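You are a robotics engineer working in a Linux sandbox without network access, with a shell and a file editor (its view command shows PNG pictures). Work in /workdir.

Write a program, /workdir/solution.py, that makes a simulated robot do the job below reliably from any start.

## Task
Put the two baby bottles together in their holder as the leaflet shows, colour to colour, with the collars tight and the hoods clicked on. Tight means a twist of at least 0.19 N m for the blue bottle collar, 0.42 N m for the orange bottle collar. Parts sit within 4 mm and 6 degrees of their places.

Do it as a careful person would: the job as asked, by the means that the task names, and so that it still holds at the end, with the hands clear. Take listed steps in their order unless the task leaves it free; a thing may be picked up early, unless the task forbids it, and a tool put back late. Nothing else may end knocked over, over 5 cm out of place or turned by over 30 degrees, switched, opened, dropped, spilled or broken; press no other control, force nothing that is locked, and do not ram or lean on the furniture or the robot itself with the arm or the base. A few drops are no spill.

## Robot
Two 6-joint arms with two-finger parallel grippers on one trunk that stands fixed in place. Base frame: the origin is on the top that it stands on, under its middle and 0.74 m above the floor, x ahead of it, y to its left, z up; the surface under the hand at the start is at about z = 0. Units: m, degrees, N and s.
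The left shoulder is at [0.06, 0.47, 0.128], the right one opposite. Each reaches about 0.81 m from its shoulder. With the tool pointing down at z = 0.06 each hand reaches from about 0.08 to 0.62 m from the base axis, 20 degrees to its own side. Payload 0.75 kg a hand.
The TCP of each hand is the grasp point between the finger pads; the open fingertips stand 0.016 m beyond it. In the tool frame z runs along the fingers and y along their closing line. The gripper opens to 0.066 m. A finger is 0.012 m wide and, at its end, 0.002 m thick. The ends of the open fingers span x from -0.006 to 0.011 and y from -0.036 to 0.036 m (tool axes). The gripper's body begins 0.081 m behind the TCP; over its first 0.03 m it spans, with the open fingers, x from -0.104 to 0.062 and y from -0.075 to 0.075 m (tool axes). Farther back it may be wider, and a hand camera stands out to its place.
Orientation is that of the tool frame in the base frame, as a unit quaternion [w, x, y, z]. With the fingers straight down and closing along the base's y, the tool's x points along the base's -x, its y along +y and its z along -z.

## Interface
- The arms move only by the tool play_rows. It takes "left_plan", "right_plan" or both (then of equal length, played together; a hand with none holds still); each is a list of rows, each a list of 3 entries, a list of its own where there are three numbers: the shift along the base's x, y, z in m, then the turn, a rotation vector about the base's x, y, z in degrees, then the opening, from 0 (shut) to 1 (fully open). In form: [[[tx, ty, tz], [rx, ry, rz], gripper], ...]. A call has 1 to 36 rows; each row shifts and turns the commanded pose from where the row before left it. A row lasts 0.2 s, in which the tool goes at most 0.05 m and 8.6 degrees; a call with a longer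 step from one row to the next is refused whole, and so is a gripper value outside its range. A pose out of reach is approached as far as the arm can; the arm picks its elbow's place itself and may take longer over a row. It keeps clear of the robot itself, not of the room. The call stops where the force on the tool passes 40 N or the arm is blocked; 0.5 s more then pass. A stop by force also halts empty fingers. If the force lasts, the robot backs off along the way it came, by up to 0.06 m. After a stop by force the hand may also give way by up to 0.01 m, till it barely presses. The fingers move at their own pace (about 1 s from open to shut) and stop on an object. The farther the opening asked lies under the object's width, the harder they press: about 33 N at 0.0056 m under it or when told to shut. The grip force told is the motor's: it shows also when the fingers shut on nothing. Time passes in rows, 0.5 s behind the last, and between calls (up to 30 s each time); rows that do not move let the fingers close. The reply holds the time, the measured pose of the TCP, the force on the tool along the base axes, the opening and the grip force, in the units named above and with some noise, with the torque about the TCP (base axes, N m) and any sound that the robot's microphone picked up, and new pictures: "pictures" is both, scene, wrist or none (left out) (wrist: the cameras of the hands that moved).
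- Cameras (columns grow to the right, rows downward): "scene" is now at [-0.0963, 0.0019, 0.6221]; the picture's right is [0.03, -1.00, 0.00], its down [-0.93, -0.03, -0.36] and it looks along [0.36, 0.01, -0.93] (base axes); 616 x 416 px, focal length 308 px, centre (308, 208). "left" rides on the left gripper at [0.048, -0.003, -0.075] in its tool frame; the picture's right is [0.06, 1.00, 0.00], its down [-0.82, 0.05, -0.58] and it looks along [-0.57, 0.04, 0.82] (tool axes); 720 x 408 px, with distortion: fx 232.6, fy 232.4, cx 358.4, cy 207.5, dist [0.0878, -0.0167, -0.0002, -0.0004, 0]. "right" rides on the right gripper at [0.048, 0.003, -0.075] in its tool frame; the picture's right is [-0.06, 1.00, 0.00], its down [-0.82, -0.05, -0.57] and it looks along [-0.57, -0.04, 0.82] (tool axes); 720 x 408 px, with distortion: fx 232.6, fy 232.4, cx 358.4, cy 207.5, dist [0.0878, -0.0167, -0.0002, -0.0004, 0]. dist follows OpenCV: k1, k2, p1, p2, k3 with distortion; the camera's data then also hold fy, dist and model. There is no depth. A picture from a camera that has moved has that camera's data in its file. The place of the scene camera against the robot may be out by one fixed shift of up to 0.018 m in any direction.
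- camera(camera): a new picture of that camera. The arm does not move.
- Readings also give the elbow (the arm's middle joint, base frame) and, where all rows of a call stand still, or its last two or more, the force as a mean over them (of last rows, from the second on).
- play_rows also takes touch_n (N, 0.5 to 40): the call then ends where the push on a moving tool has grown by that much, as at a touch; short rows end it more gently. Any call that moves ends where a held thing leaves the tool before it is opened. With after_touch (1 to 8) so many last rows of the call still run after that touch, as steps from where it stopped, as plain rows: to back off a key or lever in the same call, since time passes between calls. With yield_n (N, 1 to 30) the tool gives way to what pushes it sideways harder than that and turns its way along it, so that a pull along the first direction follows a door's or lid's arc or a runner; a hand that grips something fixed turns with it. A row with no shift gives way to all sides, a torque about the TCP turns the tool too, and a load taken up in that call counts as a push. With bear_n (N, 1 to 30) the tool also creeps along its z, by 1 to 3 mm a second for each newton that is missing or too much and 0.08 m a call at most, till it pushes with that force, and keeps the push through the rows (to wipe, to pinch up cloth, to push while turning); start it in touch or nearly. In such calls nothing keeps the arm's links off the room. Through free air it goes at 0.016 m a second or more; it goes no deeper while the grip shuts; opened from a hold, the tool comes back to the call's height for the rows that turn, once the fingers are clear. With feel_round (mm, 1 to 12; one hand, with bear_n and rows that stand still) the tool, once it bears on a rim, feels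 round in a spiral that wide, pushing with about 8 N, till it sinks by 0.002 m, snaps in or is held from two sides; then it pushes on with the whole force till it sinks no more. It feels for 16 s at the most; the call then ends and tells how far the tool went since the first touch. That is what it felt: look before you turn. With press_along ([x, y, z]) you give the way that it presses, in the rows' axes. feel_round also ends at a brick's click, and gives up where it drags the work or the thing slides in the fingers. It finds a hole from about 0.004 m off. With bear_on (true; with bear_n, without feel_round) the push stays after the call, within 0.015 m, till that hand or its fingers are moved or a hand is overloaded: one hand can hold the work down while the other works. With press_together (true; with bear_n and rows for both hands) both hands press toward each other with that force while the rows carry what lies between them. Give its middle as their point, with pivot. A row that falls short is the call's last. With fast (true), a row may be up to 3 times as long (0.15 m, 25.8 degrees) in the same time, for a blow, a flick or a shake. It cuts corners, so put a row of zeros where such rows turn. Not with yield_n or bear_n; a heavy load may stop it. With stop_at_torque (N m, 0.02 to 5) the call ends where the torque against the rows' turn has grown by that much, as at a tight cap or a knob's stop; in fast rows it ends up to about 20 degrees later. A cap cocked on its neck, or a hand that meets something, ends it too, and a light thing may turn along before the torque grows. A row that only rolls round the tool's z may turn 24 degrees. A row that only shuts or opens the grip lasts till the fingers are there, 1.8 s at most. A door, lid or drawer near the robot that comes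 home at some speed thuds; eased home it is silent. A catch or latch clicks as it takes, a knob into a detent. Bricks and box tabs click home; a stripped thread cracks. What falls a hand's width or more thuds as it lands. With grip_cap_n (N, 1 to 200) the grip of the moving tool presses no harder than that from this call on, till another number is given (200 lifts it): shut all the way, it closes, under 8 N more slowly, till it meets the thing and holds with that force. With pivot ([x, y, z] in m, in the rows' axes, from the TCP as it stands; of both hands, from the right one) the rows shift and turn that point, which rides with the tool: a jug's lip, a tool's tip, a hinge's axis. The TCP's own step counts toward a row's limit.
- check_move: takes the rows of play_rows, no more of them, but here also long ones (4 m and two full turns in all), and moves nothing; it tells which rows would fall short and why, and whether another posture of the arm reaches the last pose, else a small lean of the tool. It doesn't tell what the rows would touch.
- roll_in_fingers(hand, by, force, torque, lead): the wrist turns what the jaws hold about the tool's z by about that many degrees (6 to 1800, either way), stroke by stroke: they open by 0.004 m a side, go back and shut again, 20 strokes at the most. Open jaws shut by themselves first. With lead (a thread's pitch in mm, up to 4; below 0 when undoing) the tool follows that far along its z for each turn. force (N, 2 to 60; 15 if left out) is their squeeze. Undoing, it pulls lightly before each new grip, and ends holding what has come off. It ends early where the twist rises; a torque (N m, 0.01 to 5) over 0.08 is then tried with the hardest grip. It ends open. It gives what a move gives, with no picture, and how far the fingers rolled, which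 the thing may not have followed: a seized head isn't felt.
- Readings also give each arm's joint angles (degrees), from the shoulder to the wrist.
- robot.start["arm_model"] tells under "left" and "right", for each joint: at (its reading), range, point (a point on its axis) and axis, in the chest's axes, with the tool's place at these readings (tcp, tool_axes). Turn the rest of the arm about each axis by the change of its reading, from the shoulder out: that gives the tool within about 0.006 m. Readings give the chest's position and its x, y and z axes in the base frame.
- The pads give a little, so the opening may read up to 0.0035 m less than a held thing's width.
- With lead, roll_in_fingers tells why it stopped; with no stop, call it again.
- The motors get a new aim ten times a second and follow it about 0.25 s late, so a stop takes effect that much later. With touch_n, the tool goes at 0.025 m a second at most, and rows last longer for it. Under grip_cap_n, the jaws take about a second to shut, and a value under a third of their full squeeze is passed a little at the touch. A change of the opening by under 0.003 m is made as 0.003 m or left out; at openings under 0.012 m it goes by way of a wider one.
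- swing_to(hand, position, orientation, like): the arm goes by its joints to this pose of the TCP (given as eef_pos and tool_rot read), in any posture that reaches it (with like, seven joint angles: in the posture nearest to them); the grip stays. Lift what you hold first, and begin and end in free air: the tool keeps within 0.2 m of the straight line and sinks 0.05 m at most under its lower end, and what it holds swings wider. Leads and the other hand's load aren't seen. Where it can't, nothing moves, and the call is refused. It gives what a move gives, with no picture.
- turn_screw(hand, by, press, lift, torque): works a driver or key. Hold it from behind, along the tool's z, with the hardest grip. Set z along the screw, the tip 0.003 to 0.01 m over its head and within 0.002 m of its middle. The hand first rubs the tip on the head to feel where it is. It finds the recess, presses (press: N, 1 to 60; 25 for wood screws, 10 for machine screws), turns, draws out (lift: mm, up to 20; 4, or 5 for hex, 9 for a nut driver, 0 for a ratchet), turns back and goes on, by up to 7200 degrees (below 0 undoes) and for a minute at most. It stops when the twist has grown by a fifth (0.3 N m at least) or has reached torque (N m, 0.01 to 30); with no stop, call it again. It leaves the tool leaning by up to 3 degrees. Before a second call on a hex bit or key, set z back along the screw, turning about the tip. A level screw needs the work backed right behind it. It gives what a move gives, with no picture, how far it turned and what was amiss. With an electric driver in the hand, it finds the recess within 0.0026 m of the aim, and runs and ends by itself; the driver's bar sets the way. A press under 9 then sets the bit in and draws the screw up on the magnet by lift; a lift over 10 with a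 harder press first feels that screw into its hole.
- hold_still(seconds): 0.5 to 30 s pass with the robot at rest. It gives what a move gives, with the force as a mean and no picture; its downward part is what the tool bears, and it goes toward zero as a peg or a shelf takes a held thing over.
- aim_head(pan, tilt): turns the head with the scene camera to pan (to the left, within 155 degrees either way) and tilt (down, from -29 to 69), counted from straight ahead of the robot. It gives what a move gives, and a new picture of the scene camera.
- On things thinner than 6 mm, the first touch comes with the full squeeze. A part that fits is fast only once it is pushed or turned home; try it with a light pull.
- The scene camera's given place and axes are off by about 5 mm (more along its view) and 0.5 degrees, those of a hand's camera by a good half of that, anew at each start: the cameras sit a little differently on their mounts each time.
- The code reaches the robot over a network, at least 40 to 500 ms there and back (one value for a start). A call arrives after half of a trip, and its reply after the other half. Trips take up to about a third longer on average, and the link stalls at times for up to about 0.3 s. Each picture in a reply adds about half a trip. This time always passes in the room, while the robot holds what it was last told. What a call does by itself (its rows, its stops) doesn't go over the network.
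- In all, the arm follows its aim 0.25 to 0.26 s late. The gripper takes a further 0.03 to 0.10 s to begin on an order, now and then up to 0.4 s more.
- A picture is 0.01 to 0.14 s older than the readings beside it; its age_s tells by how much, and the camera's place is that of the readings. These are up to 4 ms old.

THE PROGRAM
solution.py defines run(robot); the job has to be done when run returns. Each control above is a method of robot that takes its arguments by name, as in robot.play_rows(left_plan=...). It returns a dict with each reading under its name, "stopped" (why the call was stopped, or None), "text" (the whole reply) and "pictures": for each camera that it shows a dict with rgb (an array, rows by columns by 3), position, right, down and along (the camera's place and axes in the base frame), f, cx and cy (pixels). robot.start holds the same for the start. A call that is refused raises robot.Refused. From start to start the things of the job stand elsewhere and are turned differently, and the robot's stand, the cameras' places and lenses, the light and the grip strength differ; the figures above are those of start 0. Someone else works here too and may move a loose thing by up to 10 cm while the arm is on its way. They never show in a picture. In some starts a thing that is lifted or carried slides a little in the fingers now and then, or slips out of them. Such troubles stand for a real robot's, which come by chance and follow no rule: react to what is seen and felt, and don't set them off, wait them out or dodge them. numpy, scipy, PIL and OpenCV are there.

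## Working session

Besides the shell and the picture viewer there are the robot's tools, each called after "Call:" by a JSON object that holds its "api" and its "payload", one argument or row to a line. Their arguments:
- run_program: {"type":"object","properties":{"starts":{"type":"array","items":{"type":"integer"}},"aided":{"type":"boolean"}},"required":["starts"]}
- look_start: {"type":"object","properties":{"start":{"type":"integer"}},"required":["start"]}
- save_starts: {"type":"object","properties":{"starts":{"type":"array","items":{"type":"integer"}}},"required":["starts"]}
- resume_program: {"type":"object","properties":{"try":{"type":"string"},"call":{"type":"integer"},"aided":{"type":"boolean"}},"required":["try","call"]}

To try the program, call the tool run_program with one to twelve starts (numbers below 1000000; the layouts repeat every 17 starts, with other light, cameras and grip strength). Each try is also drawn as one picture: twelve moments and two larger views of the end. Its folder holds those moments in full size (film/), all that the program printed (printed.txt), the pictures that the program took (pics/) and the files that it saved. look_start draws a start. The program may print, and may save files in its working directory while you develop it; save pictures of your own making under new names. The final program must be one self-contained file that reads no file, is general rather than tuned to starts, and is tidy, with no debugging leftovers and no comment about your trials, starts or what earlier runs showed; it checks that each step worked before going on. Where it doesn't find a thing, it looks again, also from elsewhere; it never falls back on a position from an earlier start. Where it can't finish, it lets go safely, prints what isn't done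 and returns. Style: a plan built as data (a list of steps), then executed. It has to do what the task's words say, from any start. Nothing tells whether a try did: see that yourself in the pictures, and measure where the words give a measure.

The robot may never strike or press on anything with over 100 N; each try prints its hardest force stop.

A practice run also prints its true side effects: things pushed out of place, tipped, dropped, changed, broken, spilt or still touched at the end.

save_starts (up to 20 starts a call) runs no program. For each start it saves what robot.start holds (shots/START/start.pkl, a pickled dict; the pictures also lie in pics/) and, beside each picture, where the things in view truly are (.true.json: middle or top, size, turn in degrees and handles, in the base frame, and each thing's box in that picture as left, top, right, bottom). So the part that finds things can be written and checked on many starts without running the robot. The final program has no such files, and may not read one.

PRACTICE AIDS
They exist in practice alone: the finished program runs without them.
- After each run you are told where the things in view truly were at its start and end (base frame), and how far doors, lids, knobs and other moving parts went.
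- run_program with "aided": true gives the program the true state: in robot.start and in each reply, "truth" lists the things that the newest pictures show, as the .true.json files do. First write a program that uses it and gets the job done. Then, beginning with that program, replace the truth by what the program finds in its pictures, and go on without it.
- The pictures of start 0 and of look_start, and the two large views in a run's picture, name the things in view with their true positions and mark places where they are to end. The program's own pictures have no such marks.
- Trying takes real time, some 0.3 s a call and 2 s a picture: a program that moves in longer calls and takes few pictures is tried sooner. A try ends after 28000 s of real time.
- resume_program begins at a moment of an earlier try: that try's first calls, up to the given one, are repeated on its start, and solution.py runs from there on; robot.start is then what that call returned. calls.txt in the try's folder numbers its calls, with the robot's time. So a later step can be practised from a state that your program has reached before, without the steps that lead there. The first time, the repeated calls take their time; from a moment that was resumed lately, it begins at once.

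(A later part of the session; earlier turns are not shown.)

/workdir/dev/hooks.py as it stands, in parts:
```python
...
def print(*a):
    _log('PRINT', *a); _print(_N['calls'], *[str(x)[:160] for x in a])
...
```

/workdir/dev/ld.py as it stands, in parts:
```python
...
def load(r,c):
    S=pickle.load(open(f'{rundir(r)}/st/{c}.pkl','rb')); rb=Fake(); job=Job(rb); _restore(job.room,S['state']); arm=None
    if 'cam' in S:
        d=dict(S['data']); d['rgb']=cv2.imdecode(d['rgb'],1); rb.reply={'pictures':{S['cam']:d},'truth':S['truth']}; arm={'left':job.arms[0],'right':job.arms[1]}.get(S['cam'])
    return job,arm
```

```bash
cd /workdir && sed -n 1,330p src/h_job.py
```

```text
# ---------------------------------------------------------------- the job

SLIDING = spread(2, 0.3, 2, 0.5, 3, 1)
WOBBLING = spread(1, 1, 0.5, 1, 1, 0)
ASKEW = spread(3, 3, 2, 5, 5, 5)
NUDGES = np.array([(0, 0), (0, 0), (1.5, 0), (-1.5, 0), (0, 1.5), (0, -1.5), (4, 0), (-4, 0)]) * MM
VANTAGES = [(0.14, 0.12, 55), (0.02, 0.2, 95), (0.16, 0.27, 130), (0.1, 0.3, 30), (0.2, 0.17, 175), (0.12, 0.42, 70),
            (0.2, 0.0, -20)]


class Job:
    """The steps of the plan and what they share."""

    def __init__(self, robot):
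        shapes = {name: part.shape for name, part in PARTS.items()}
        self.room = Room(robot, {'holder': HOLDER_SHAPE, **shapes, 'mug': MUG_SHAPE})
        self.robot, self.arms, self.things = robot, self.room.arms, self.room.things
        self.done = set()

    # finding

    def overlook(self):
        """Takes the hands out of the way, looks at the whole table and clears up what is in doubt."""
        for arm in self.arms:
            self.room.park(arm)
        for thing, fit in self.room.look().items():
            thing.doubtful |= fit < 0.35 and thing.name != 'mug'
        self.clear_up()

    def clear_up(self):
        for thing in self.things.values():
            if thing.known and thing.doubtful:
                self.examine(thing)

    def scan(self, ahead, inward, yaw):
        """Looks over the table with each hand in turn."""
        for arm in self.arms:
            place = arm.shoulder + [ahead, -inward * arm.side, 0.1]
            self.room.go(arm, frame(place, pointing(-yaw * DEG * arm.side)))
            self.room.look(arm)
            if inward > 0.25:
                self.room.park(arm)

    def search(self, things):
        for vantage in VANTAGES:
            if all(thing.known for thing in things):
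                break
            self.scan(*vantage)
            self.overlook()
        for thing in things:
            if not thing.known:
                self.room.refuted.clear()
                raise Trouble(f'the {thing.name} is nowhere to be seen')

    def survey(self, _):
        room = self.room
        room.find_leaflet(room.snap())
        self.overlook()
        for arm in self.arms:
            room.look(arm, also=arm.fingers)
        for vantage in VANTAGES[:3]:
            self.scan(*vantage)
        room.find_leaflet(room.snap())
        self.search([self.things[name] for name in ['holder', *PARTS]])
        blue, orange = self.things['blue teat'], self.things['orange teat']
        if blue.place()[1] < orange.place()[1]:
            blue.name, orange.name = orange.name, blue.name
            self.things.update({teat.name: teat for teat in (blue, orange)})

    def see(self, arm, thing, moved=0.02):
        """Looks by a hand and insists that a thing, or something on it, is where it should be."""
        expected = thing.place()
        for least in (0.5, 0.4):
            fits = self.room.look(arm)
            if max(fits.get(part, 0) for part in self.room.stack(thing)) >= least:
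                break
            thing.loosen(4 * WOBBLING if thing.parent else STANDING)
        else:
            thing.doubtful = True
            raise Trouble(f'the {thing.name} is not where it was')
        if norm(thing.place() - expected) > moved:
            raise Trouble(f'the {thing.name} has moved')

    def stance(self, place, point, ignore=()):
        """The hand and tool pose that most easily bring a point of the tool to a place."""
        poses = [grip_pose(place, yaw, pitch, point) for yaw in YAWS for pitch in PITCHES[:4]]
        gaps = {arm: self.room.clearance(arm, ignore) for arm in self.arms}
        for _, arm, pose in cheapest_first((strain(arm, gap, pose, 0.015 * Z), arm, pose)
                                           for arm, gap in gaps.items() for pose in poses):
            if arm.clears_body(pose):
                self.room.park(self.room.other(arm))
                return arm, pose
        raise Trouble('no hand can get there')

    def examine(self, thing):
        """Looks closely at a thing that may lie otherwise than thought, and forgets it if it is not there."""
        room, middle = self.room, apply(thing.pose(), thing.shape.coloured.mean(0))
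        try:
            arm, pose = self.stance(middle, IN_VIEW + 0.04 * Z * (len(room.stack(thing)) > 1))
            room.go(arm, pose)
        except Trouble:
            if not thing.parent:
                room.refuted.append((thing.shape, middle))
                self.lose(thing)
            raise
        picture = room.snap(arm)
        if thing.parent:
            self.things['holder'].loosen(0.3 * STANDING)
            if thing.shape is RING_SHAPE:
                room.find_turn(picture, thing)
        elif thing.name in PARTS:
            room.find_lie(picture, thing)
        room.likeliest(picture, thing, thing, [(thing.shape, thing.base, play * ASKEW) for play in (0.1, 1, 3)], 0.08)
        fit = room.look(arm, picture=picture).get(thing, 1 if thing.parent else 0)
        room.log('examined', thing.name, fit, tilt(thing.pose()) / DEG)  # DEV
        room.park(arm)
        thing.doubtful = False
        if fit < (0.4 if thing.parent else 0.55):
            room.refuted += [(thing.shape, middle)] * (not thing.parent)
            self.lose(thing)
        elif thing.parent and not self.sits(thing, 1.5) and not self.fastened(thing):
            self.undo([thing])

    def lose(self, thing):
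        """Forgets where a thing is, and all that was only laid on it."""
        lost = [part for part in self.room.stack(thing) if part is thing or not self.fastened(part)]
        for part in lost:
            part.parent, part.known, part.doubtful = None, False, True
        self.undo(lost)

    def undo(self, things):
        """Puts the steps that were done with these things back on the list."""
        undone = {step for step in self.done if self.things.get(step.name) in things}
        self.done -= undone
        if undone:
            raise Trouble(f'the {things[0].name} has left its place')

    def fastened(self, thing):
        return any(step.name == thing.name and step.action in ('screw', 'click') for step in self.done)

    def sits(self, thing, slack=1.0, fastened=False):
        """Whether a part was seen upright in its place, either laid on or fastened."""
        part, local = PARTS[thing.name], thing.local()
        miss = (local[:3, 3] - part.seat) / slack
        return (thing.parent is self.things[part.on] and norm(miss[:2]) < 3 * MM and tilt(local) < 4.5 * DEG * slack
                and -2 * MM < miss[2] < 2 * MM + (0 if fastened else part.rest / slack))

    def confirm(self, thing, fastened=False):
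        """Insists that a part sits in its place, and from then on takes that for known."""
        part, local, ring = PARTS[thing.name], thing.local(), thing.shape is RING_SHAPE
        self.room.log('confirm', thing.name, (local[:3, 3] - part.seat) / MM, tilt(local) / DEG)  # DEV
        if not self.sits(thing, fastened=fastened):
            thing.doubtful = True
            raise Trouble(f'the {thing.name} does not sit right')
        loose = ring or part.on == 'holder'
        place = [*(local[:2, 3] if loose else part.seat[:2]), part.seat[2] + (0 if fastened else part.rest)]
        sigma = spread(0.5, 0.5, 0.3, 0.3, 0.3, ring) * (0.4 if fastened else 1)
        thing.attach(thing.parent, frame(place, turn(ring * heading(local[:, 0]) * Z)), sigma)

    # choosing a way

    def column(self, thing):
        """A part with the bottle that it belongs on and all on that: what the fingers may come close to."""
        on = PARTS[thing.name].on
        return self.room.stack(thing) + ([] if on == 'holder' else self.room.stack(self.things[on]))

    def routes(self, thing, start, goals):
        """The ways for one hand to carry a part from a pose to a goal, as (strain, arm, grip, goal)."""
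        part, routes = PARTS[thing.name], []
        for arm in self.arms:
            gaps = [self.room.clearance(arm, ignore) for ignore in (self.room.stack(thing), self.column(thing))]
            for grips in part.grips(fallen=tilt(start) > 40 * DEG):
                takes = cheapest_first((strain(arm, gaps[bool(thing.parent)], start @ grip, way_back(start @ grip)), grip)
                                       for grip in grips)
                for goal in goals if takes else []:
                    gap, base, best = gaps[bool(goal.target)], goal.base(), takes[0][1]
                    give = min(strain(arm, gap, base @ laying @ best, (goal.clear + 0.012) * Z)
                               for laying in goal.layings(part.shape, best[:3, 1]))
                    detour = 3 * goal.tip + 20 * goal.tip * (goal.tip > part.tipping)
                    routes += [(take + give + detour, arm, grip, goal) for take, grip in takes]
        return cheapest_first(routes)

    def free_spots(self, thing):
        """Places for a thing on the table between the arms, the roomiest first."""
        tree = cKDTree(np.concatenate([FIXED] + self.room.clouds([thing]))[:, :2])
        places = np.mgrid[0:0.37:0.02, -0.3:0.31:0.02].reshape(2, -1).T
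        room, spots = tree.query(places)[0] - thing.shape.radius, []
        for i in np.argsort(0.08 * abs(places[:, 1]) - np.minimum(room, 0.05)):
            if room[i] > 0.008 and all(norm(places[i] - spot) > 0.07 for spot in spots):
                spots.append(places[i])
        return spots[:4]

    def offers(self, thing, seat):
        """Yields ways to bring a part to its seat, or else to the table for a better grip; the best first."""
        part, start, spots = PARTS[thing.name], thing.pose(), self.free_spots(thing)
        if tilt(start) > 40 * DEG:
            tips = {0, part.tipping / 2, part.tipping, *[lie for lie in part.shape.lies if lie < tilt(start) + 0.3]}
            yield from self.routes(thing, start, [Goal(None, spot, tip) for spot in spots for tip in tips])
            return
        routes = self.routes(thing, start, [seat])
        yield from (route for route in routes if route[0] < 3)
        for spot in spots:
            for onward in self.routes(thing, resting(part.shape, spot, turn(90 * DEG * Z)), [seat])[:1]:
                routes += [(cost + onward[0] + 2, *rest) for cost, *rest in self.routes(thing, start, [Goal(None, spot)])]
        yield from cheapest_first(routes)

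    def choose(self, thing, seat):
        """The hand and the grip to take a part with, and the goal to take it to."""
        blocked = set()
        for cost, arm, grip, goal in self.offers(thing, seat):
            if (arm, grip.tobytes()) not in blocked:
                self.room.log('offer', thing.name, cost, arm.hand, 'pitch', (np.pi - tilt(grip)) / DEG, 'goal', None if goal.target else goal.place, goal.tip / DEG)  # DEV
                if arm.clears_body(thing.pose() @ grip):
                    return arm, grip, goal
                blocked.add((arm, grip.tobytes()))
        raise Trouble(f'no hand can take the {thing.name}')

    # taking and putting

    def reach_round(self, arm, thing, grip, back):
        """Brings the open fingers round a thing, looking on the way."""
        self.room.go(arm, shifted(thing.pose() @ grip, back))
        self.see(arm, thing)
        arm.settle(shifted(thing.pose() @ grip, 0.85 * back), 2 * MM, PAD)
        arm.glide(shifted(thing.pose() @ grip, 4 * MM * unit(back)))
        self.see(arm, thing, moved=6 * MM)
        arm.settle(thing.pose() @ grip, MM, PAD)

    def close(self, arm, thing, width=None):
        part = PARTS[thing.name]
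        arm.set_opening(0, part.squeeze)
        arm.width = width or part.width
        self.room.log('closed', thing.name, arm.opening)  # DEV
        if abs(arm.opening - arm.width) > min(5 * MM, 0.7 * arm.width):
            thing.doubtful = True
            raise Trouble(f'the fingers missed the {thing.name}')

    def take(self, arm, thing, grip):
        self.reach_round(arm, thing, grip, way_back(thing.pose() @ grip))
        pad = grip @ frame(PAD)
        self.close(arm, thing, HANDLE_WIDTH if abs(pad[0, 3]) > 0.03 else None)
        held = inv(arm.pose()) @ thing.pose() @ pad
        arm.grasp.attach(arm, frame(held[:3, 3] * [1, 0, 1], turn(turn_vector(held[:3, :3]) * Y)),
                         spread(1, 0.3, 0.7, 0.5, 0.7, 2))
        thing.attach(arm.grasp, inv(pad), np.zeros(6))
        arm.held = thing
        arm.glide(shifted(arm.pose(), 0.04 * Z))

    def check_hold(self, arm, target=None):
        """Looks how the part lies in the fingers, and where its target is. Tells whether it has slid."""
        thing, picture, before = arm.held, self.room.snap(arm), arm.grasp.local()
        part, shapes = PARTS[thing.name], [PARTS[thing.name].shape]
        if part.squeeze < 20:
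            shapes.append(part.shape.squashed(thing.base[1, :3], (arm.opening + 0.5 * MM) / (part.width + 2.5 * MM)))
        guesses = [(shape, arm.grasp.base, play * SLIDING) for play in (0.15, 1, 4) for shape in shapes]
        self.room.likeliest(picture, thing, arm.grasp, guesses, 0.08)
        fits = self.room.look(arm, picture=picture)
        if fits.get(thing, 0) < 0.4:
            raise Trouble(f'the {thing.name} does not show in the fingers')
        if target and max([fits[body] for body in self.room.stack(target) if body in fits], default=1) < 0.5:
            self.see(arm, target)
        return steps_between(before, arm.grasp.local(), 2 * MM, 3 * DEG) > 1

    def tool_for(self, arm, goal, laying, height, nudge=(0, 0)):
        """The tool's pose that has the held part so high over a laying, nudged along the tool's x and y."""
        tool = goal.base() @ laying @ inv(arm.held.pose()) @ arm.pose()
        return shifted(tool, [*tool[:2, :2] @ nudge, height])

    def hover(self, arm, goal):
        """Brings the held part over its goal, after a look at it from beside that. Gives its laying there."""
        thing, room = arm.held, self.room
        for aside in [0.04] * bool(goal.target) + [0] * 3:
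            gap = room.clearance(arm, self.column(thing) if goal.target else room.stack(thing))
            layings = goal.layings(thing.shape, (inv(thing.pose()) @ arm.pose())[:3, 1])
            offers = cheapest_first((strain(arm, gap, self.tool_for(arm, goal, laying, MM), goal.clear * Z, 0.59), laying)
                                    for laying in layings)
            laying = next((laying for _, laying in offers if arm.clears_body(self.tool_for(arm, goal, laying, 0))), None)
            if laying is None:
                raise Trouble(f'the {thing.name} cannot be put down in this grip')
            pose = self.tool_for(arm, goal, laying, goal.clear + 0.012, (aside, 0))
            if aside and strain(arm, room.clearance(arm), pose, MM * Z) == np.inf:
                continue
            room.go(arm, pose)
            if goal.target:
                goal.target.loosen(WOBBLING if goal.target.parent else 0.3 * STANDING)
            self.check_hold(arm, None if aside else goal.target)
            if norm((self.tool_for(arm, goal, laying, 0) - arm.pose())[:2, 3]) < 0.012:
                return laying
        raise Trouble(f'the {thing.name} does not come over its place')

    def lower(self, arm, goal, laying, nudge):
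        """Lowers the held part from just over its goal till it meets something. Tells whether it is home."""
        for height in np.linspace(goal.entry, -2 * MM, int(goal.entry / (7 * MM)) + 2)[1:]:
            arm.glide(self.tool_for(arm, goal, laying, height, nudge), step=2 * MM, free=False)
            left = (arm.pose() - self.tool_for(arm, goal, laying, 0))[2, 3]
            self.room.log('lower', height / MM, 'left', left / MM, 'off', (arm.pose() - self.tool_for(arm, goal, laying, 0))[:2, 3] / MM)  # DEV
            if left > height + 4.5 * MM:
                break
        return left < 2 * MM or not goal.target

    def put(self, arm, goal):
        """Lays the held part down at a goal and lets go."""
        thing, nudges, slid = arm.held, list(NUDGES), True

        def settle(height, within, nudge=(0, 0)):
            arm.settle(self.tool_for(arm, goal, laying, height, nudge), within, apply(inv(arm.pose()), thing.place()))

        for _ in NUDGES:
            if slid:
                laying = self.hover(arm, goal)
                if goal.clear > goal.entry:
                    settle(goal.clear + 5 * MM, 2 * MM)
            settle(goal.entry + 5 * MM, 2 * MM)
            slid = self.check_hold(arm, goal.target)
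            if slid:
                arm.glide(shifted(arm.pose(), (goal.clear - goal.entry + 5 * MM) * Z))
                continue
            settle(goal.entry + 2.5 * MM, 0.6 * MM if goal.target else 3 * MM, nudges[0])
            if self.lower(arm, goal, laying, nudges.pop(0)):
                break
        else:
            raise Trouble(f'the {thing.name} does not go in')
        arm.glide(shifted(arm.pose(), 0.3 * MM * Z), free=False)
        self.let_go(arm)
        if goal.tip:
            rights_itself = goal.tip <= PARTS[thing.name].tipping
            thing.attach(None, resting(thing.shape, goal.place) if rights_itself else laying, STANDING)
            thing.doubtful = True
        else:
            thing.attach(goal.target, laying, spread(1, 1, 2, 2, 2, 3) if goal.target else STANDING)
```

```bash
cd /workdir && sed -n 330,610p src/h_job.py; cat dev/hooks.py dev/ld.py dev/build.py
```

```text
            thing.attach(goal.target, laying, spread(1, 1, 2, 2, 2, 3) if goal.target else STANDING)
            self.see(arm, thing)
        self.withdraw(arm)

    def let_go(self, arm):
        if arm.held:
            arm.held.shape, arm.held = PARTS[arm.held.name].shape, None
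        if arm.grip < 1 or arm.opening < WIDEST - 3 * MM:
            arm.set_opening(WIDEST)

    def fit(self, name):
        """Takes a part and lays it in its place."""
        thing, part = self.things[name], PARTS[name]
        seat = Goal(self.things[part.on], part.seat + part.rest * Z, 0, part.entry - part.rest, part.clear - part.rest)
        for _ in range(7):
            self.overlook()
            self.search([thing, seat.target])
            if self.sits(thing):
                return self.confirm(thing)
            arm, grip, goal = self.choose(thing, seat)
            self.take(arm, thing, grip)
            self.put(arm, goal)
            if goal is seat:
                return self.confirm(thing)
        raise Trouble(f'the {name} cannot be brought to its place')

    # turning

    def sweep(self, arm, collar, pitch, other_joints=None):
        """The longest free turn of a hand on a collar, clockwise, as (strain, first yaw, angle)."""
        gap = self.room.clearance(arm, self.column(collar), other_joints)
        ahead = heading(collar.place() - arm.shoulder)
        yaws = ahead + np.radians(np.arange(50, -51, -5) if pitch else np.arange(155, -156, -10))
        costs = [strain(arm, gap, self.on_collar(collar, yaw, pitch), 0.025 * Z) for yaw in yaws]
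        limit = min(costs) + 3
        runs = [list(run) for free, run in itertools.groupby(zip(costs, yaws), lambda pair: pair[0] < limit) if free]
        run = np.array(max(runs, key=len, default=[(np.inf, 0)]))
        return run[:, 0].mean() + 4 * pitch ** 2, run[0, 1], run[0, 1] - run[-1, 1]

    def turner(self, collar):
        """The best hand to turn a collar alone, as (arm, pitch, first yaw, angle)."""
        offers = [(arm, pitch, *self.sweep(arm, collar, pitch)) for arm in self.arms for pitch in PITCHES[:4]]
        arm, pitch, _, first, angle = min(offers, key=lambda offer: offer[2] + 10 / (offer[4] + 0.01))
        self.room.log('turner', arm.hand, pitch / DEG, first / DEG, angle / DEG)  # DEV
        if angle < 25 * DEG:
            raise Trouble(f'no hand has room to turn the {collar.name}')
        return arm, pitch, first, angle

    def on_collar(self, collar, yaw, pitch):
        part = PARTS[collar.name]
        height = part.waist + (part.grip - part.waist) * np.cos(pitch) + MM + 3 * MM * np.sin(pitch)
        return grip_pose(collar.place() + height * Z, yaw, pitch, PAD * [0.5, 1, 1])

    def grasp_collar(self, arm, collar, yaw, pitch):
        """Takes hold of a collar. Gives the tool's pose as a function of the angle screwed clockwise."""
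        def over(yaw, height=8 * MM):
            return shifted(self.on_collar(collar, yaw, pitch), height * Z)

        if norm(apply(arm.pose(), PAD) - collar.place()) > 0.03:
            self.room.go(arm, over(yaw, 0.035))
            self.see(arm, collar.parent)
        else:
            ahead = heading(collar.place() - arm.shoulder)
            now = ahead + wrap(heading(arm.pose()[:, 1]) - np.pi / 2 - ahead)
            arm.follow([arm.reach(over(angle)) for angle in np.linspace(now, yaw, int(abs(yaw - now) / (7 * DEG)) + 2)])
        arm.settle(over(yaw), 2 * MM, PAD)
        self.inspect(arm, collar)
        arm.settle(over(yaw, 0), 0.8 * MM, PAD)
        self.close(arm, collar)
        start = arm.pose()
        middle = apply(start, apply(inv(start), collar.place() + 0.008 * Z) * [1, 0, 1])
        return lambda angle: shifted(pivoted(middle, -angle * Z) @ start, -angle * THREAD * Z)

    def inspect(self, arm, collar):
        """Looks how far down a collar is, and how the handles under it are turned."""
        if not self.fastened(collar):
            collar.loosen(spread(0.2, 0.2, 1.5, 1, 1, 0))
        collar.parent.loosen(WOBBLING)
        self.things['holder'].loosen(0.3 * STANDING)
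        if self.things['handle ring'].parent is collar.parent:
            self.room.find_turn(self.room.snap(arm), self.things['handle ring'])
        self.see(arm, collar)

    def spin(self, arm, tool, angle, press):
        """Turns a grasped collar while pressing on it, and lets go."""
        angles = [0, 0, *np.linspace(0, angle, int(abs(angle) / (6 * DEG)) + 3), angle, angle]
        arm.bear([tool(a) for a in angles], [press / 3, press / 1.5] + [press] * (len(angles) - 4) + [press / 2, 0])
        self.let_go(arm)

    def screw(self, name):
        """Runs a collar down its thread; pressing on it keeps the bottle from turning along."""
        collar = self.things[name]
        self.overlook()
        arm, pitch, first, angle = self.turner(collar)
        whole = max(collar.local()[2, 3] - PARTS[name].seat[2], 0) / THREAD + 60 * DEG
        strokes = int(whole / angle) + 1
        for _ in range(strokes):
            tool = self.grasp_collar(arm, collar, first - (angle - whole / strokes) / 2, pitch)
            self.spin(arm, tool, whole / strokes, 15)
            collar.base = shifted(collar.base, -(whole - 60 * DEG) / strokes * THREAD * Z)
        arm.glide(shifted(arm.pose(), 0.012 * Z))
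        self.inspect(arm, collar)
        self.withdraw(arm)
        self.confirm(collar, fastened=True)

    def handles_off(self):
        """The angle between the handles and the holder."""
        ring, holder = [heading(self.things[name].pose()[:, 0]) for name in ('handle ring', 'holder')]
        return wrap(ring - holder, np.pi)

    def align(self, name):
        """Turns the bottle by its collar till the handles lie along the holder."""
        collar = next(thing for thing in self.room.stack(self.things[name].parent) if PARTS[thing.name].twist)
        for _ in range(5):
            self.room.log('handles', self.handles_off() / DEG)  # DEV
            if abs(self.handles_off()) < 2 * DEG:
                return
            self.overlook()
            arm, pitch, first, angle = self.turner(collar)
            by = np.clip(self.handles_off(), -angle, angle)
            tool = self.grasp_collar(arm, collar, first - (angle - by) / 2, pitch)
            self.spin(arm, tool, np.clip(self.handles_off(), by - 3 * DEG, by + 3 * DEG), 2)
            arm.glide(shifted(arm.pose(), 0.012 * Z))
            self.inspect(arm, collar)
            self.withdraw(arm)
        raise Trouble('the handles do not line up')

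    def steadier(self, collar):
        """One hand's grip on the bottle's side and its way back, with the other hand's pitch and turn on the collar."""
        bottle, offers = collar.parent, []
        for arm in self.arms:
            gap = self.room.clearance(arm, [bottle])
            for yaw, pitch in itertools.product(np.radians(np.arange(-180, 180, 10)), np.radians([65, 75])):
                grip = grip_pose(0.054 * Z, yaw, pitch)
                pose = bottle.pose() @ grip
                back = 0.02 * Z - 0.045 * unit(pose[:3, 2] * [1, 1, 0])
                cost = strain(arm, gap, pose, back)
                for lean in np.radians([0, 10, 20, 28, 35, 42, 50]) if cost < np.inf else []:
                    more, first, angle = self.sweep(self.room.other(arm), collar, lean, arm.reach(pose))
                    if angle > 12 * DEG:
                        offers.append((cost + more + 1 / angle, arm, grip, back, lean, first, angle))
        for offer in cheapest_first(offers):
            self.room.log('steadier', offer[0], offer[1].hand, heading(offer[2][:, 2]) / DEG, 180 - tilt(offer[2]) / DEG, np.degrees(offer[4:]))  # DEV
            if offer[1].clears_body(bottle.pose() @ offer[2]):
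                return offer[1:]
        raise Trouble(f'no hand can steady the {bottle.name}')

    def twist(self, arm, tool, angle, enough):
        """Turns a grasped collar bit by bit till the twist is enough or grows no more. Gives the twist reached."""
        felt, done = [0.0] * 6, 0.0
        arm.bear([tool(0)] * 2, 4)
        while done < angle and np.mean(felt[-2:]) < enough:
            if min(felt[-6:]) > enough / 2 and sum(felt[-3:]) < sum(felt[-6:-3]):
                break
            done += (5 if felt[-1] < 0.15 else 2.5 if felt[-1] < enough else 0.3) * DEG
            arm.bear([tool(done)], 4)
            felt.append(arm.twist)
            self.room.twist_log(arm, done)  # DEV
        arm.bear([tool(done - felt[-1] / STIFFNESS[5] * share) for share in (0.4, 0.8)], [2, 0])
        self.let_go(arm)
        return np.convolve(felt, [0.5, 0.5]).max()

    def tighten(self, name):
        """Tightens a collar while the other hand holds the bottle."""
        collar, needed = self.things[name], PARTS[name].twist
        self.overlook()
        helper, grip, back, pitch, first, angle = self.steadier(collar)
        arm, by = self.room.other(helper), min(angle, 40 * DEG)
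        self.reach_round(helper, collar.parent, grip, back)
        self.close(helper, collar.parent)
        for _ in range(int(120 * DEG / by)):
            tool = self.grasp_collar(arm, collar, first - (angle - by) / 2, pitch)
            felt = self.twist(arm, tool, by, needed + 0.25)
            if felt > needed + 0.15:
                break
        self.withdraw(arm)
        self.withdraw(helper)
        self.inspect(arm, collar)
        self.confirm(collar, fastened=True)
        if felt < needed + 0.1:
            raise Trouble(f'the {name} took only {felt:.2f} N m')

    # pressing

    def click(self, name):
        """Presses on top of a hood with the fingertips till it snaps on."""
        hood = self.things[name]
        self.clear_up()
        arm, pose = self.stance(apply(hood.pose(), hood.shape.points[:, 2].max() * Z), FINGERTIP, self.column(hood))
        grip = shifted(pose, -hood.place())
        self.room.go(arm, shifted(pose, 0.015 * Z))
        self.see(arm, hood)
        arm.set_opening(0.014)
        touch = shifted(grip, hood.place())
        arm.settle(shifted(touch, 2 * MM * Z), 1.5 * MM, FINGERTIP)
        arm.heard = ''
        for force in range(4, 35, 3):
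            arm.bear([shifted(touch, np.clip((arm.pose() - touch)[2, 3], -4 * MM, 0) * Z)], force)
            self.room.log('press', force, arm.reply[arm.hand + '_force'], (arm.pose() - touch)[:3, 3] / MM, arm.heard)  # DEV
            if arm.heard or norm((arm.pose() - touch)[:2, 3]) > 8 * MM:
                break
        arm.bear([touch] * 2, [force / 2, 0])
        arm.glide(shifted(touch, 0.015 * Z))
        self.let_go(arm)
        if 'snap' not in arm.heard and 'click' not in arm.heard:
            hood.doubtful = True
            raise Trouble(f'the {name} did not click')
        hood.attach(hood.parent, frame(PARTS[name].seat), 0.2 * WOBBLING)

    # ending

    def withdraw(self, arm):
        """Backs a hand out of whatever it is at; an empty one opens first."""
        if not arm.held:
            self.let_go(arm)
        tool = arm.pose()
        if tool[2, 3] < 0.18:
            sideways = tool[2, 2] > -0.5 and not arm.held
            back = 0.02 * Z - 0.05 * unit(tool[:3, 2] * [1, 1, 0]) if sideways else min(0.055, 0.19 - tool[2, 3]) * Z
            share = next((share for share in (1, 0.6, 0.3) if arm.inverse(shifted(tool, share * back)) is not None), 0)
            arm.glide(shifted(tool, share * back))

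    def set_down(self, arm, spot):
        """Feels for the table with a part that lies in the fingers in an unknown way, and lets go there."""
        thing = arm.held
        pose = frame([*spot, 0], pointing(heading(spot - arm.shoulder[:2])))
        self.room.go(arm, shifted(pose, 0.12 * Z))
        for height in np.arange(0.11, 0.021, -0.008):
            arm.glide(shifted(pose, height * Z), step=3 * MM, free=False)
            if arm.pose()[2, 3] > height + 3 * MM:
                break
        self.let_go(arm)
        self.lose(thing)
        arm.glide(shifted(pose, 0.16 * Z))

    def recover(self):
        """Frees the hands for another go at a step."""
        reply, troubles = self.robot.hold_still(seconds=2), (Trouble, self.robot.Refused)
        for arm in self.arms:
            arm.note(reply)
            if arm.held and arm.opening < arm.width / 3:
                self.dropped(arm)
        for arm in sorted(self.arms, key=lambda arm: -arm.pose()[2, 3]):
            with suppress(*troubles):
                self.withdraw(arm)
        for arm, blindly in itertools.product(self.arms, (False, True)):
            for spot in self.free_spots(arm.held)[:2] if arm.held else []:
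                with suppress(*troubles):
                    if arm.held and blindly:
                        self.set_down(arm, spot)
                    elif arm.held:
                        self.put(arm, Goal(None, spot))
                if arm.held and arm.opening < arm.width / 3:
                    return self.recover()

    def dropped(self, arm):
        """Notes that the held part has left the fingers; over its seat it may have fallen into place."""
        thing, part = arm.held, PARTS[arm.held.name]
        target, thing.shape, arm.held = self.things[part.on], part.shape, None
        if target.known and norm((thing.place() - apply(target.pose(), part.seat))[:2]) < 0.025:
            thing.attach(target, frame(part.seat + part.rest * Z), WOBBLING)
            thing.doubtful = True
        else:
            self.lose(thing)

    def review(self, _):
        """Looks the finished bottles over."""
        for name in ('blue hood', 'orange hood', 'handle ring'):
            thing = self.things[name]
            thing.parent.loosen(WOBBLING)
            self.examine(thing)
            if not (self.sits(thing, 1.3, fastened=True) and self.sits(thing.parent, 1.3)):
                raise Trouble(f'the {name} does not sit right')
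        self.align('handle ring')
        self.overlook()




# ======== DEV hooks
import pickle, os, time, sys, glob, traceback
np.set_printoptions(precision=2, suppress=True, linewidth=220)
_LOG = []; _N = {'calls': 0, 'pics': 0}; _LINES = []
def _fmt(a):
    if isinstance(a, np.ndarray): return str(np.round(a, 3 if abs(a).max(initial=0) < 0.7 else 1).tolist())
    return f'{a:.4g}' if isinstance(a, float) else str(a)
def _log(*a):
    with open('log.txt', 'a') as f: f.write(f"{_N['calls']} " + ' '.join(map(_fmt, a)) + '\n')
Room.log = lambda self, *a: _log(*a)
_print = print
def print(*a):
    _log('PRINT', *a); _print(_N['calls'], *[str(x)[:160] for x in a])
_HALF = {'teat': .0205, 'holder': .015, 'ring': -.0191, 'mug': .048, 'bottle': .0575, 'collar': .0085, 'hood': .022}
def _true(truth, b):
    k = b.name.split()[-1]; c = apply(b.pose(), _HALF[k] * Z)
    T = [t for t in truth if t['name'].split()[-1] == k and (k not in ('bottle', 'collar', 'hood') or t['name'].split()[0] == b.name.split()[0])]
    if not T: return None
    t = min(T, key=lambda t: norm(t['centre'] - c)); return t, (c - t['centre']) / MM
def _short(n): return ''.join(w[0] for w in n.split()[:-1]) + n.split()[-1][:4]
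def _bodies(room):
    B = {'head': room.head, 'leaflet': room.leaflet, **room.things}
    for a in room.arms: B.update({a.hand + 'cam': a.camera, a.hand + 'grasp': a.grasp, a.hand + 'f0': a.fingers[0], a.hand + 'f1': a.fingers[1]})
    return B
def _state(room):
    B = _bodies(room); names = {id(b): n for n, b in B.items()}; names.update({id(a): 'ARM' + a.hand for a in room.arms}); names[id(None)] = None
    return dict(mean=room.belief.mean.copy(), cov=room.belief.cov.copy(),
                bodies={n: (names[id(b.parent)], b.base.copy(), b.known, b.at, 1) for n, b in B.items()}, doubtful=[n for n, b in B.items() if b.doubtful],
                arms={a.hand: dict({k: v for k, v in vars(a).items() if isinstance(v, (np.ndarray, float, bool, int))}, held=names[id(a.held)]) for a in room.arms})
def _restore(room, S):
    B = _bodies(room); B.update({'ARM' + a.hand: a for a in room.arms}); B[None] = None
    room.belief.mean, room.belief.cov = S['mean'].copy(), S['cov'].copy()
    for n, (p, base, known, at, sq) in S['bodies'].items():
        b = B[n]; b.parent, b.base, b.known, b.at = B[p], base, known, at
        b.doubtful = n in S.get('doubtful', [])
    for a in room.arms: vars(a).update(pickle.loads(pickle.dumps(S['arms'][a.hand]))); a.held = B[a.held]
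_snap = Room.snap
def snap(self, arm=None):
    S = _state(self); p = _snap(self, arm); _N['pics'] += 1; d = self.reply['pictures'][p.camera.name]; p.rgb = d['rgb']
    if not OFFLINE:
        os.makedirs('st', exist_ok=True)
        pickle.dump(dict(state=S, cam=p.camera.name, data=dict(d, rgb=cv2.imencode('.png', d['rgb'])[1]), truth=self.reply.get('truth')), open(f"st/{_N['calls']}.pkl", 'wb'))
    return p
Room.snap = snap
def report(self, pic, fits):
    o = []; cam = pic.camera.place(); truth = self.reply.get('truth') or []
    for b in sorted(fits, key=lambda b: norm(b.place() - cam)):
        s = f'{_short(b.name)} {fits[b]:.2f}'; t = b.name != 'finger' and _true(truth, b); near = norm(b.place() - cam) < 0.22
        if t and (near or norm(t[1]) > 12) and b.name != 'mug': s += f' {np.round(t[1], 1).tolist()} t{tilt(b.pose()) / DEG:.1f}/{t[0]["tilt"]}'
        if t and near and b.name == 'handle ring': s += f' yaw{wrap(heading(b.pose()[:, 0]) - t[0]["yaw"] * DEG, np.pi) / DEG:.1f}'
        if near or fits[b] < 0.7 or '[' in s: o.append(s)
    _log('look', pic.camera.name, f'n={len(fits)}', '; '.join(o), 'UNKNOWN' * any(not t.known for t in self.things.values() if t.name != 'mug'), *[_short(n) for n, t in self.things.items() if not t.known and n != 'mug'])
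    self.last = pic, fits
Room.report = report
def guess_log(self, pic, b, guess, score):
    t = _true(self.reply.get('truth') or [], b)
    _log('    guess', b.name, 'round' if guess[0] is getattr(PARTS.get(b.name), 'shape', 0) else 'squashed', round(guess[2][0] / MM, 1), f'{score:.2f}', f't{tilt(b.pose()) / DEG:.1f}', *([f'/{t[0]["tilt"]}', np.round(t[1], 1).tolist()] if t else []))
Room.guess_log = guess_log
_note = Arm.note
def note(self, reply):
    self.reply = reply; _note(self, reply)
    _LOG.append((_N['calls'], self.hand, getattr(self, 'aim', None), self.read, self.pose(), {k: v for k, v in reply.items() if k not in ('pictures', 'text', 'arm_model')}))
    extra = [x for x in reply.get('text', '').split('\n') if x and not x.startswith(('left_', 'right_', 'time_s', 'chest', 'head', 'left joints', 'right joints', 'pictures', 'stops so'))]
    if extra and _N['calls']: _log('   !!', str(extra)[:400])
Arm.note = note
_settle = Arm.settle
def settle(self, goal, within, point=(0, 0, 0)):
    n = _N['calls']; _settle(self, goal, within, point); _log('  settle', _N['calls'] - n, 'calls', goal[:3, 3], 'miss', np.round((apply(self.pose(), point) - apply(goal, point)) / MM, 1).tolist())
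Arm.settle = settle
def twist_log(self, arm, done):
    r = arm.reply; o = self.other(arm); T = []
    if AIDED and TWIST_TRUTH: T = [(_short(t['name']), t['centre'][2], t['yaw'], t['tilt']) for t in self.robot.camera(camera='scene')['truth'] if norm(t['centre'][:2] - arm.pose()[:2, 3]) < 0.02 and 'teat' not in t['name']]
    _log('  twist', done / DEG, arm.twist, 'j6', (arm.aim - arm.read)[5] * 10, 'other', r[o.hand + '_ft_torque'][2], 'F', r.get(arm.hand + '_mean force'), arm.pose()[:3, 3] / MM, *T)
Room.twist_log = twist_log
class _Counted:
    def __init__(s, rb): s._rb = rb
    def __getattr__(s, k):
        v = getattr(s._rb, k)
        if k in ('start', 'Refused'): return v
        def call(*a, **kw):
            _N['calls'] += 1; return v(*a, **kw)
        return call
OFFLINE = False; AIDED = False; TWIST_TRUTH = False; RESUME = None; STOP = None
def dev_start(job):
    global AIDED
    AIDED = 'truth' in job.robot.start
    if RESUME:
        S = pickle.load(open(f'/workdir/runs/{RESUME[0]}/st/step{RESUME[1]}.pkl', 'rb')); _restore(job.room, S['state']); job.done = {s for s in PLAN if tuple(s) in S['done']}; _N['calls'] = RESUME[1]
class _Stop(Exception): pass
def dev_step(job, step):
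    os.makedirs('st', exist_ok=True); pickle.dump(dict(state=_state(job.room), done={tuple(s) for s in job.done}), open(f"st/step{_N['calls']}.pkl", 'wb'))
    _log('STEP', *step, 'pics', _N['pics'], 't', max(a.reply['time_s'] for a in job.arms), 'cpu', time.process_time())
    if step[1:] == STOP: raise _Stop
_run = run
def run(robot):
    if 'pictures' not in robot.start or 'left' not in robot.start['pictures'] or 'right' not in robot.start['pictures']:
        robot.start['pictures'] = {h: robot.camera(camera=h)['pictures'][h] for h in ('left', 'right')}
    t0 = time.time()
    try: _run(_Counted(robot))
    except _Stop: pass
    finally:
        pickle.dump(_LOG, open('log.pkl', 'wb')); print('pics', _N['pics'], 'real', round(time.time() - t0), 'cpu', round(time.process_time()))
# load program offline with hooks
import glob,sys,os,pickle
for f in sorted(glob.glob('/workdir/src/*.py'))+['/workdir/dev/hooks.py']: exec(compile(open(f).read(),f,'exec'))
OFFLINE=True; print=_print; _log=lambda *a: print(*map(_fmt,a))
exec(open('/workdir/dev/vt.py').read().split("shapes_par.py').read())")[1])
class Fake:
    class Refused(Exception): pass
    def __init__(s): s.start=pickle.load(open('/workdir/shots/0/start.pkl','rb'))
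    def camera(s,camera): return s.reply
    def check_move(s,**k): return {'text':''}
def rundir(r): return glob.glob(f'/workdir/runs/{r}*' if '_' not in r else f'/workdir/runs/{r}')[0]
def load(r,c):
    S=pickle.load(open(f'{rundir(r)}/st/{c}.pkl','rb')); rb=Fake(); job=Job(rb); _restore(job.room,S['state']); arm=None
    if 'cam' in S:
        d=dict(S['data']); d['rgb']=cv2.imdecode(d['rgb'],1); rb.reply={'pictures':{S['cam']:d},'truth':S['truth']}; arm={'left':job.arms[0],'right':job.arms[1]}.get(S['cam'])
    return job,arm
import glob,sys
s=''.join(open(f).read() for f in sorted(glob.glob('/workdir/src/*.py')))
if sys.argv[1:2]==['final']: s=''.join(l for l in s.splitlines(True) if '# DEV' not in l)
else: s+=open('/workdir/dev/hooks.py').read()+''.join(a+'\n' for a in sys.argv[1:])
compile(s,'solution.py','exec'); open('/workdir/solution.py','w').write(s); print(len(s.splitlines()),'lines')
```

```bash
cd /workdir && cat dev/vt.py && python3 -c "
import json
d=json.load(open('shots/0/pics/000_scene.true.json'))
print(json.dumps(d)[:3000])
" && cat dev/v.py dev/ed.py dev/l.sh dev/tr.py
```

```text
# vision test helpers
import pickle,glob,json,time,sys
for f in sorted(glob.glob('/workdir/src/[a-d]_*.py')): exec(compile(open(f).read(),f,'exec'))
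exec(open('/workdir/dev/shapes_par.py').read())
sys.path.insert(0,'/workdir/dev'); import kin
np.set_printoptions(precision=2,suppress=True,linewidth=220)
def key(n):
    k=n.split()[-1]
    return k if k in('teat','holder','ring','mug','leaflet') else n.split()[0]+' '+k
def true_pose(t):
    k=key(t['name']); c=np.array(t['centre'],float); c[2]=(sum(t['foot_top_z'])+c[2])/3-{'teat':.0205,'holder':.015,'ring':.025,'mug':.048,'leaflet':.1325,'bottle':.0575,'collar':.0085,'hood':.022}[k.split()[-1]]
    if abs(c[2])<0.001: c[2]=0
    if k=='ring': c[2]+=0.0441
    a=t['yaw']*DEG
    if k=='leaflet': a=wrap(a+np.pi/2,np.pi); c-=turn(a*Z)@[0.0965,0,0]
    return frame(c,turn(a*Z))
def given(d):
    u,_,v=np.linalg.svd(np.array([d['right'],d['down'],d['along']],float).T); return frame(d['position'],u@v)
def draw(pic,rgb,bodies,sc=2,fits={}):
    im=cv2.resize(np.ascontiguousarray(rgb),None,fx=sc,fy=sc,interpolation=cv2.INTER_CUBIC); v=View(pic,bodies)
    for b in bodies:
        p,n,c=v.outline(b)
        if not len(p): continue
        px=pixel_rates(pic,b,p)[0]; o=pic.find_edges(px,n,c,2)
        for u,k in zip(px,o): cv2.circle(im,tuple(np.round(((u+.5)*sc-.5)*16).astype(int)),10,(0,255,255) if abs(k)<1.2 else (255,0,255),-1,cv2.LINE_AA,4)
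        if b in fits: cv2.putText(im,'%.2f/%.2f'%(fits[b],getattr(pic,'overlaps',{}).get(b,0)),tuple((px.max(0)*sc).astype(int)),0,0.4,(255,255,0),1,cv2.LINE_AA)
    return im
def mont(ims,cols=2,out='/workdir/tmp/m.png'):
    h=max(i.shape[0] for i in ims);w=max(i.shape[1] for i in ims); M=np.zeros((h*((len(ims)+cols-1)//cols),w*min(cols,len(ims)),3),np.uint8)
    for k,i in enumerate(ims): M[k//cols*h:k//cols*h+i.shape[0],k%cols*w:k%cols*w+i.shape[1]]=i
    cv2.imwrite(out,M[...,::-1])
OFF={'right':np.array([-1.07,0.03,-0.07,1.91,1.33,-1.14]),'left':np.array([-1.07,-0.25,0.08,2.76,1.53,1.28])}
def setup(r,h,truth,off=True):
    B=Belief(); tool=Body(B,'tool'); p,R=kin.fk(h,kin.q6(r,h)); d=r['pictures'][h]
    cam=Body(B,'cam'); cam.attach(tool,inv(frame(p,R))@given(d),spread(2,2,2,.25,.25,.25))
    tool.attach(None,frame(*kin.fk(h,kin.q6(r,h)+OFF[h]*off)),spread(2,2,2,.6,.6,.6) if off else spread(10,10,10,3,3,3))
    bodies=[]
    for t in truth:
        if t['tilt']>1: return None
        b=Body(B,key(t['name']),SHAPES[key(t['name'])]); T=true_pose(t); up=T[2,3]>0
        b.attach(None,T,spread(.35,.35,.3*up,.5*up,.5*up,.3) if b.name!='mug' else spread(15,15,0,0,0,0)); bodies.append(b)
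    F=[]
    for s in(1,-1):
        b=Body(B,('finger',s),SHAPES['finger',s]); b.attach(tool,frame(s*Y*r[h+'_opening']/2),spread(0,.1,0,0,0,0)); F.append(b)
    return B,Picture(d,cam,np.zeros((0,4))),bodies+F,F
{"time_s": 0.0, "things": [{"name": "bottle holder", "centre": [0.133, -0.049, 0.015], "size": [0.23, 0.085, 0.03], "yaw": -91.0, "tilt": 0, "foot_top_z": [0.0, 0.03], "box": [285, 184, 394, 225]}, {"name": "blue baby bottle", "centre": [0.117, 0.133, 0.058], "size": [0.054, 0.054, 0.115], "yaw": 179.0, "tilt": 0, "foot_top_z": [0.0, 0.115], "box": [232, 178, 266, 222]}, {"name": "bottle teat", "centre": [0.097, 0.241, 0.021], "size": [0.038, 0.038, 0.041], "yaw": 99.0, "tilt": 0, "foot_top_z": [0.0, 0.041], "box": [193, 208, 211, 226]}, {"name": "orange baby bottle", "centre": [0.24, -0.238, 0.058], "size": [0.054, 0.054, 0.115], "yaw": 61.0, "tilt": 0, "foot_top_z": [0.0, 0.115], "box": [410, 124, 453, 172]}, {"name": "bottle teat", "centre": [0.014, -0.147, 0.021], "size": [0.038, 0.038, 0.041], "yaw": 0.0, "tilt": 0, "foot_top_z": [0.0, 0.041], "box": [379, 251, 399, 270]}, {"name": "orange handle ring", "centre": [0.157, -0.336, 0.025], "size": [0.114, 0.052, 0.05], "yaw": -180.0, "tilt": 0, "foot_top_z": [0.0, 0.05], "box": [464, 165, 497, 220]}, {"name": "blue bottle collar", "centre": [0.245, -0.15, 0.009], "size": [0.05, 0.05, 0.017], "yaw": -111.0, "tilt": 0, "foot_top_z": [0.0, 0.017], "box": [372, 147, 395, 170]}, {"name": "blue bottle hood", "centre": [0.247, 0.182, 0.022], "size": [0.05, 0.05, 0.044], "yaw": 15.0, "tilt": 0, "foot_top_z": [0.0, 0.044], "box": [224, 139, 249, 166]}, {"name": "orange bottle collar", "centre": [0.151, 0.319, 0.009], "size": [0.05, 0.05, 0.017], "yaw": -113.0, "tilt": 0, "foot_top_z": [0.0, 0.017], "box": [157, 181, 182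, 204]}, {"name": "orange bottle hood", "centre": [-0.003, -0.253, 0.022], "size": [0.05, 0.05, 0.044], "yaw": 128.0, "tilt": 0, "foot_top_z": [0.0, 0.044], "box": [429, 255, 461, 283]}, {"name": "leaflet", "centre": [0.405, -0.119, 0.133], "size": [0.42, 0.193, 0.265], "yaw": -88.0, "tilt": 0, "foot_top_z": [0.0, 0.265], "box": [270, 0, 504, 136]}, {"name": "mug", "centre": [0.48, 0.47, 0.048], "size": [0.116, 0.078, 0.095], "yaw": -50.0, "tilt": 0, "foot_top_z": [0.0, 0.095], "handles": [[0.515, 0.429, 0.056]], "box": [88, 34, 146, 89]}]}
# v.py RUN call... : redo looks, overlay -> tmp/m.png ; call suffix f = with fingers, r = raw, p = prior only
exec(open('/workdir/dev/ld.py').read())
ims=[]; sc=float(os.environ.get('SC',1.3))
for a in sys.argv[2:]:
    r=sys.argv[1]
    if ':' in a: r,a=a.split(':')
    job,arm=load(r,a.rstrip('frp')); R=job.room
    if a[-1] in 'rp': pic,fits=R.snap(arm),{}
    else: R.look(arm,also=arm.fingers if a[-1]=='f' else ()); pic,fits=R.last
    im=draw(pic,pic.rgb,R.shown(pic) if a[-1]!='r' else [],sc=sc,fits=fits); cv2.putText(im,a,(5,15),0,.5,(255,0,0),1)
    if os.environ.get('BL'):
        for c,rad in zip(apply(inv(pic.camera.pose()),pic.blinds[:,:3]),pic.blinds[:,3]):
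            if c[2]>0.05: cv2.circle(im,tuple((pic.project(c)*sc).astype(int)),int(rad/c[2]*pic.focal[0]*sc),(255,80,80),1)
    if os.environ.get('CROP'):
        l,t,r_,b=[int(int(v)*sc) for v in os.environ['CROP'].split(',')]; im=np.ascontiguousarray(im[t:b,l:r_]); cv2.putText(im,a,(5,15),0,.5,(255,0,0),1)
    ims.append(im)
mont(ims,cols=int(os.environ.get('COLS',2)))
import glob
def rep(f,*pairs):
    p=glob.glob(f'/workdir/src/{f}_*.py')[0] if len(f)==1 else f; s=open(p).read()
    for a,b in zip(pairs[::2],pairs[1::2]):
        assert s.count(a)==1,(s.count(a),a); s=s.replace(a,b)
    open(p,'w').write(s)
def block(f,start,end,new):
    p=glob.glob(f'/workdir/src/{f}_*.py')[0] if len(f)==1 else f; s=open(p).read()
    assert s.count(start)==1,(s.count(start),start); i=s.index(start); j=s.index(end,i+len(start)); open(p,'w').write(s[:i]+new+s[j:])
#!/bin/bash
# l.sh RUN from to : log lines
awk -v a=${2:-0} -v b=${3:-99999} '$1>=a && $1<=b' /workdir/runs/$1/log.txt | cut -c1-${W:-210}
# tr.py RUN name from to : truth of a thing per call
import pickle,sys,numpy as np
L=pickle.load(open(f'/workdir/runs/{sys.argv[1]}/log.pkl','rb')); a,b=map(int,sys.argv[3:5])
for n,h,aim,read,pose,r in L:
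    if a<=n<=b: print(n,h[0],r['time_s'],np.round(pose[:3,3]*1000,1),r[h+'_opening'],r[h+'_force'],[(t['centre'],t['yaw'],t['tilt']) for t in r.get('truth',[]) if any(k in t['name'] for k in sys.argv[2].split(','))])
```

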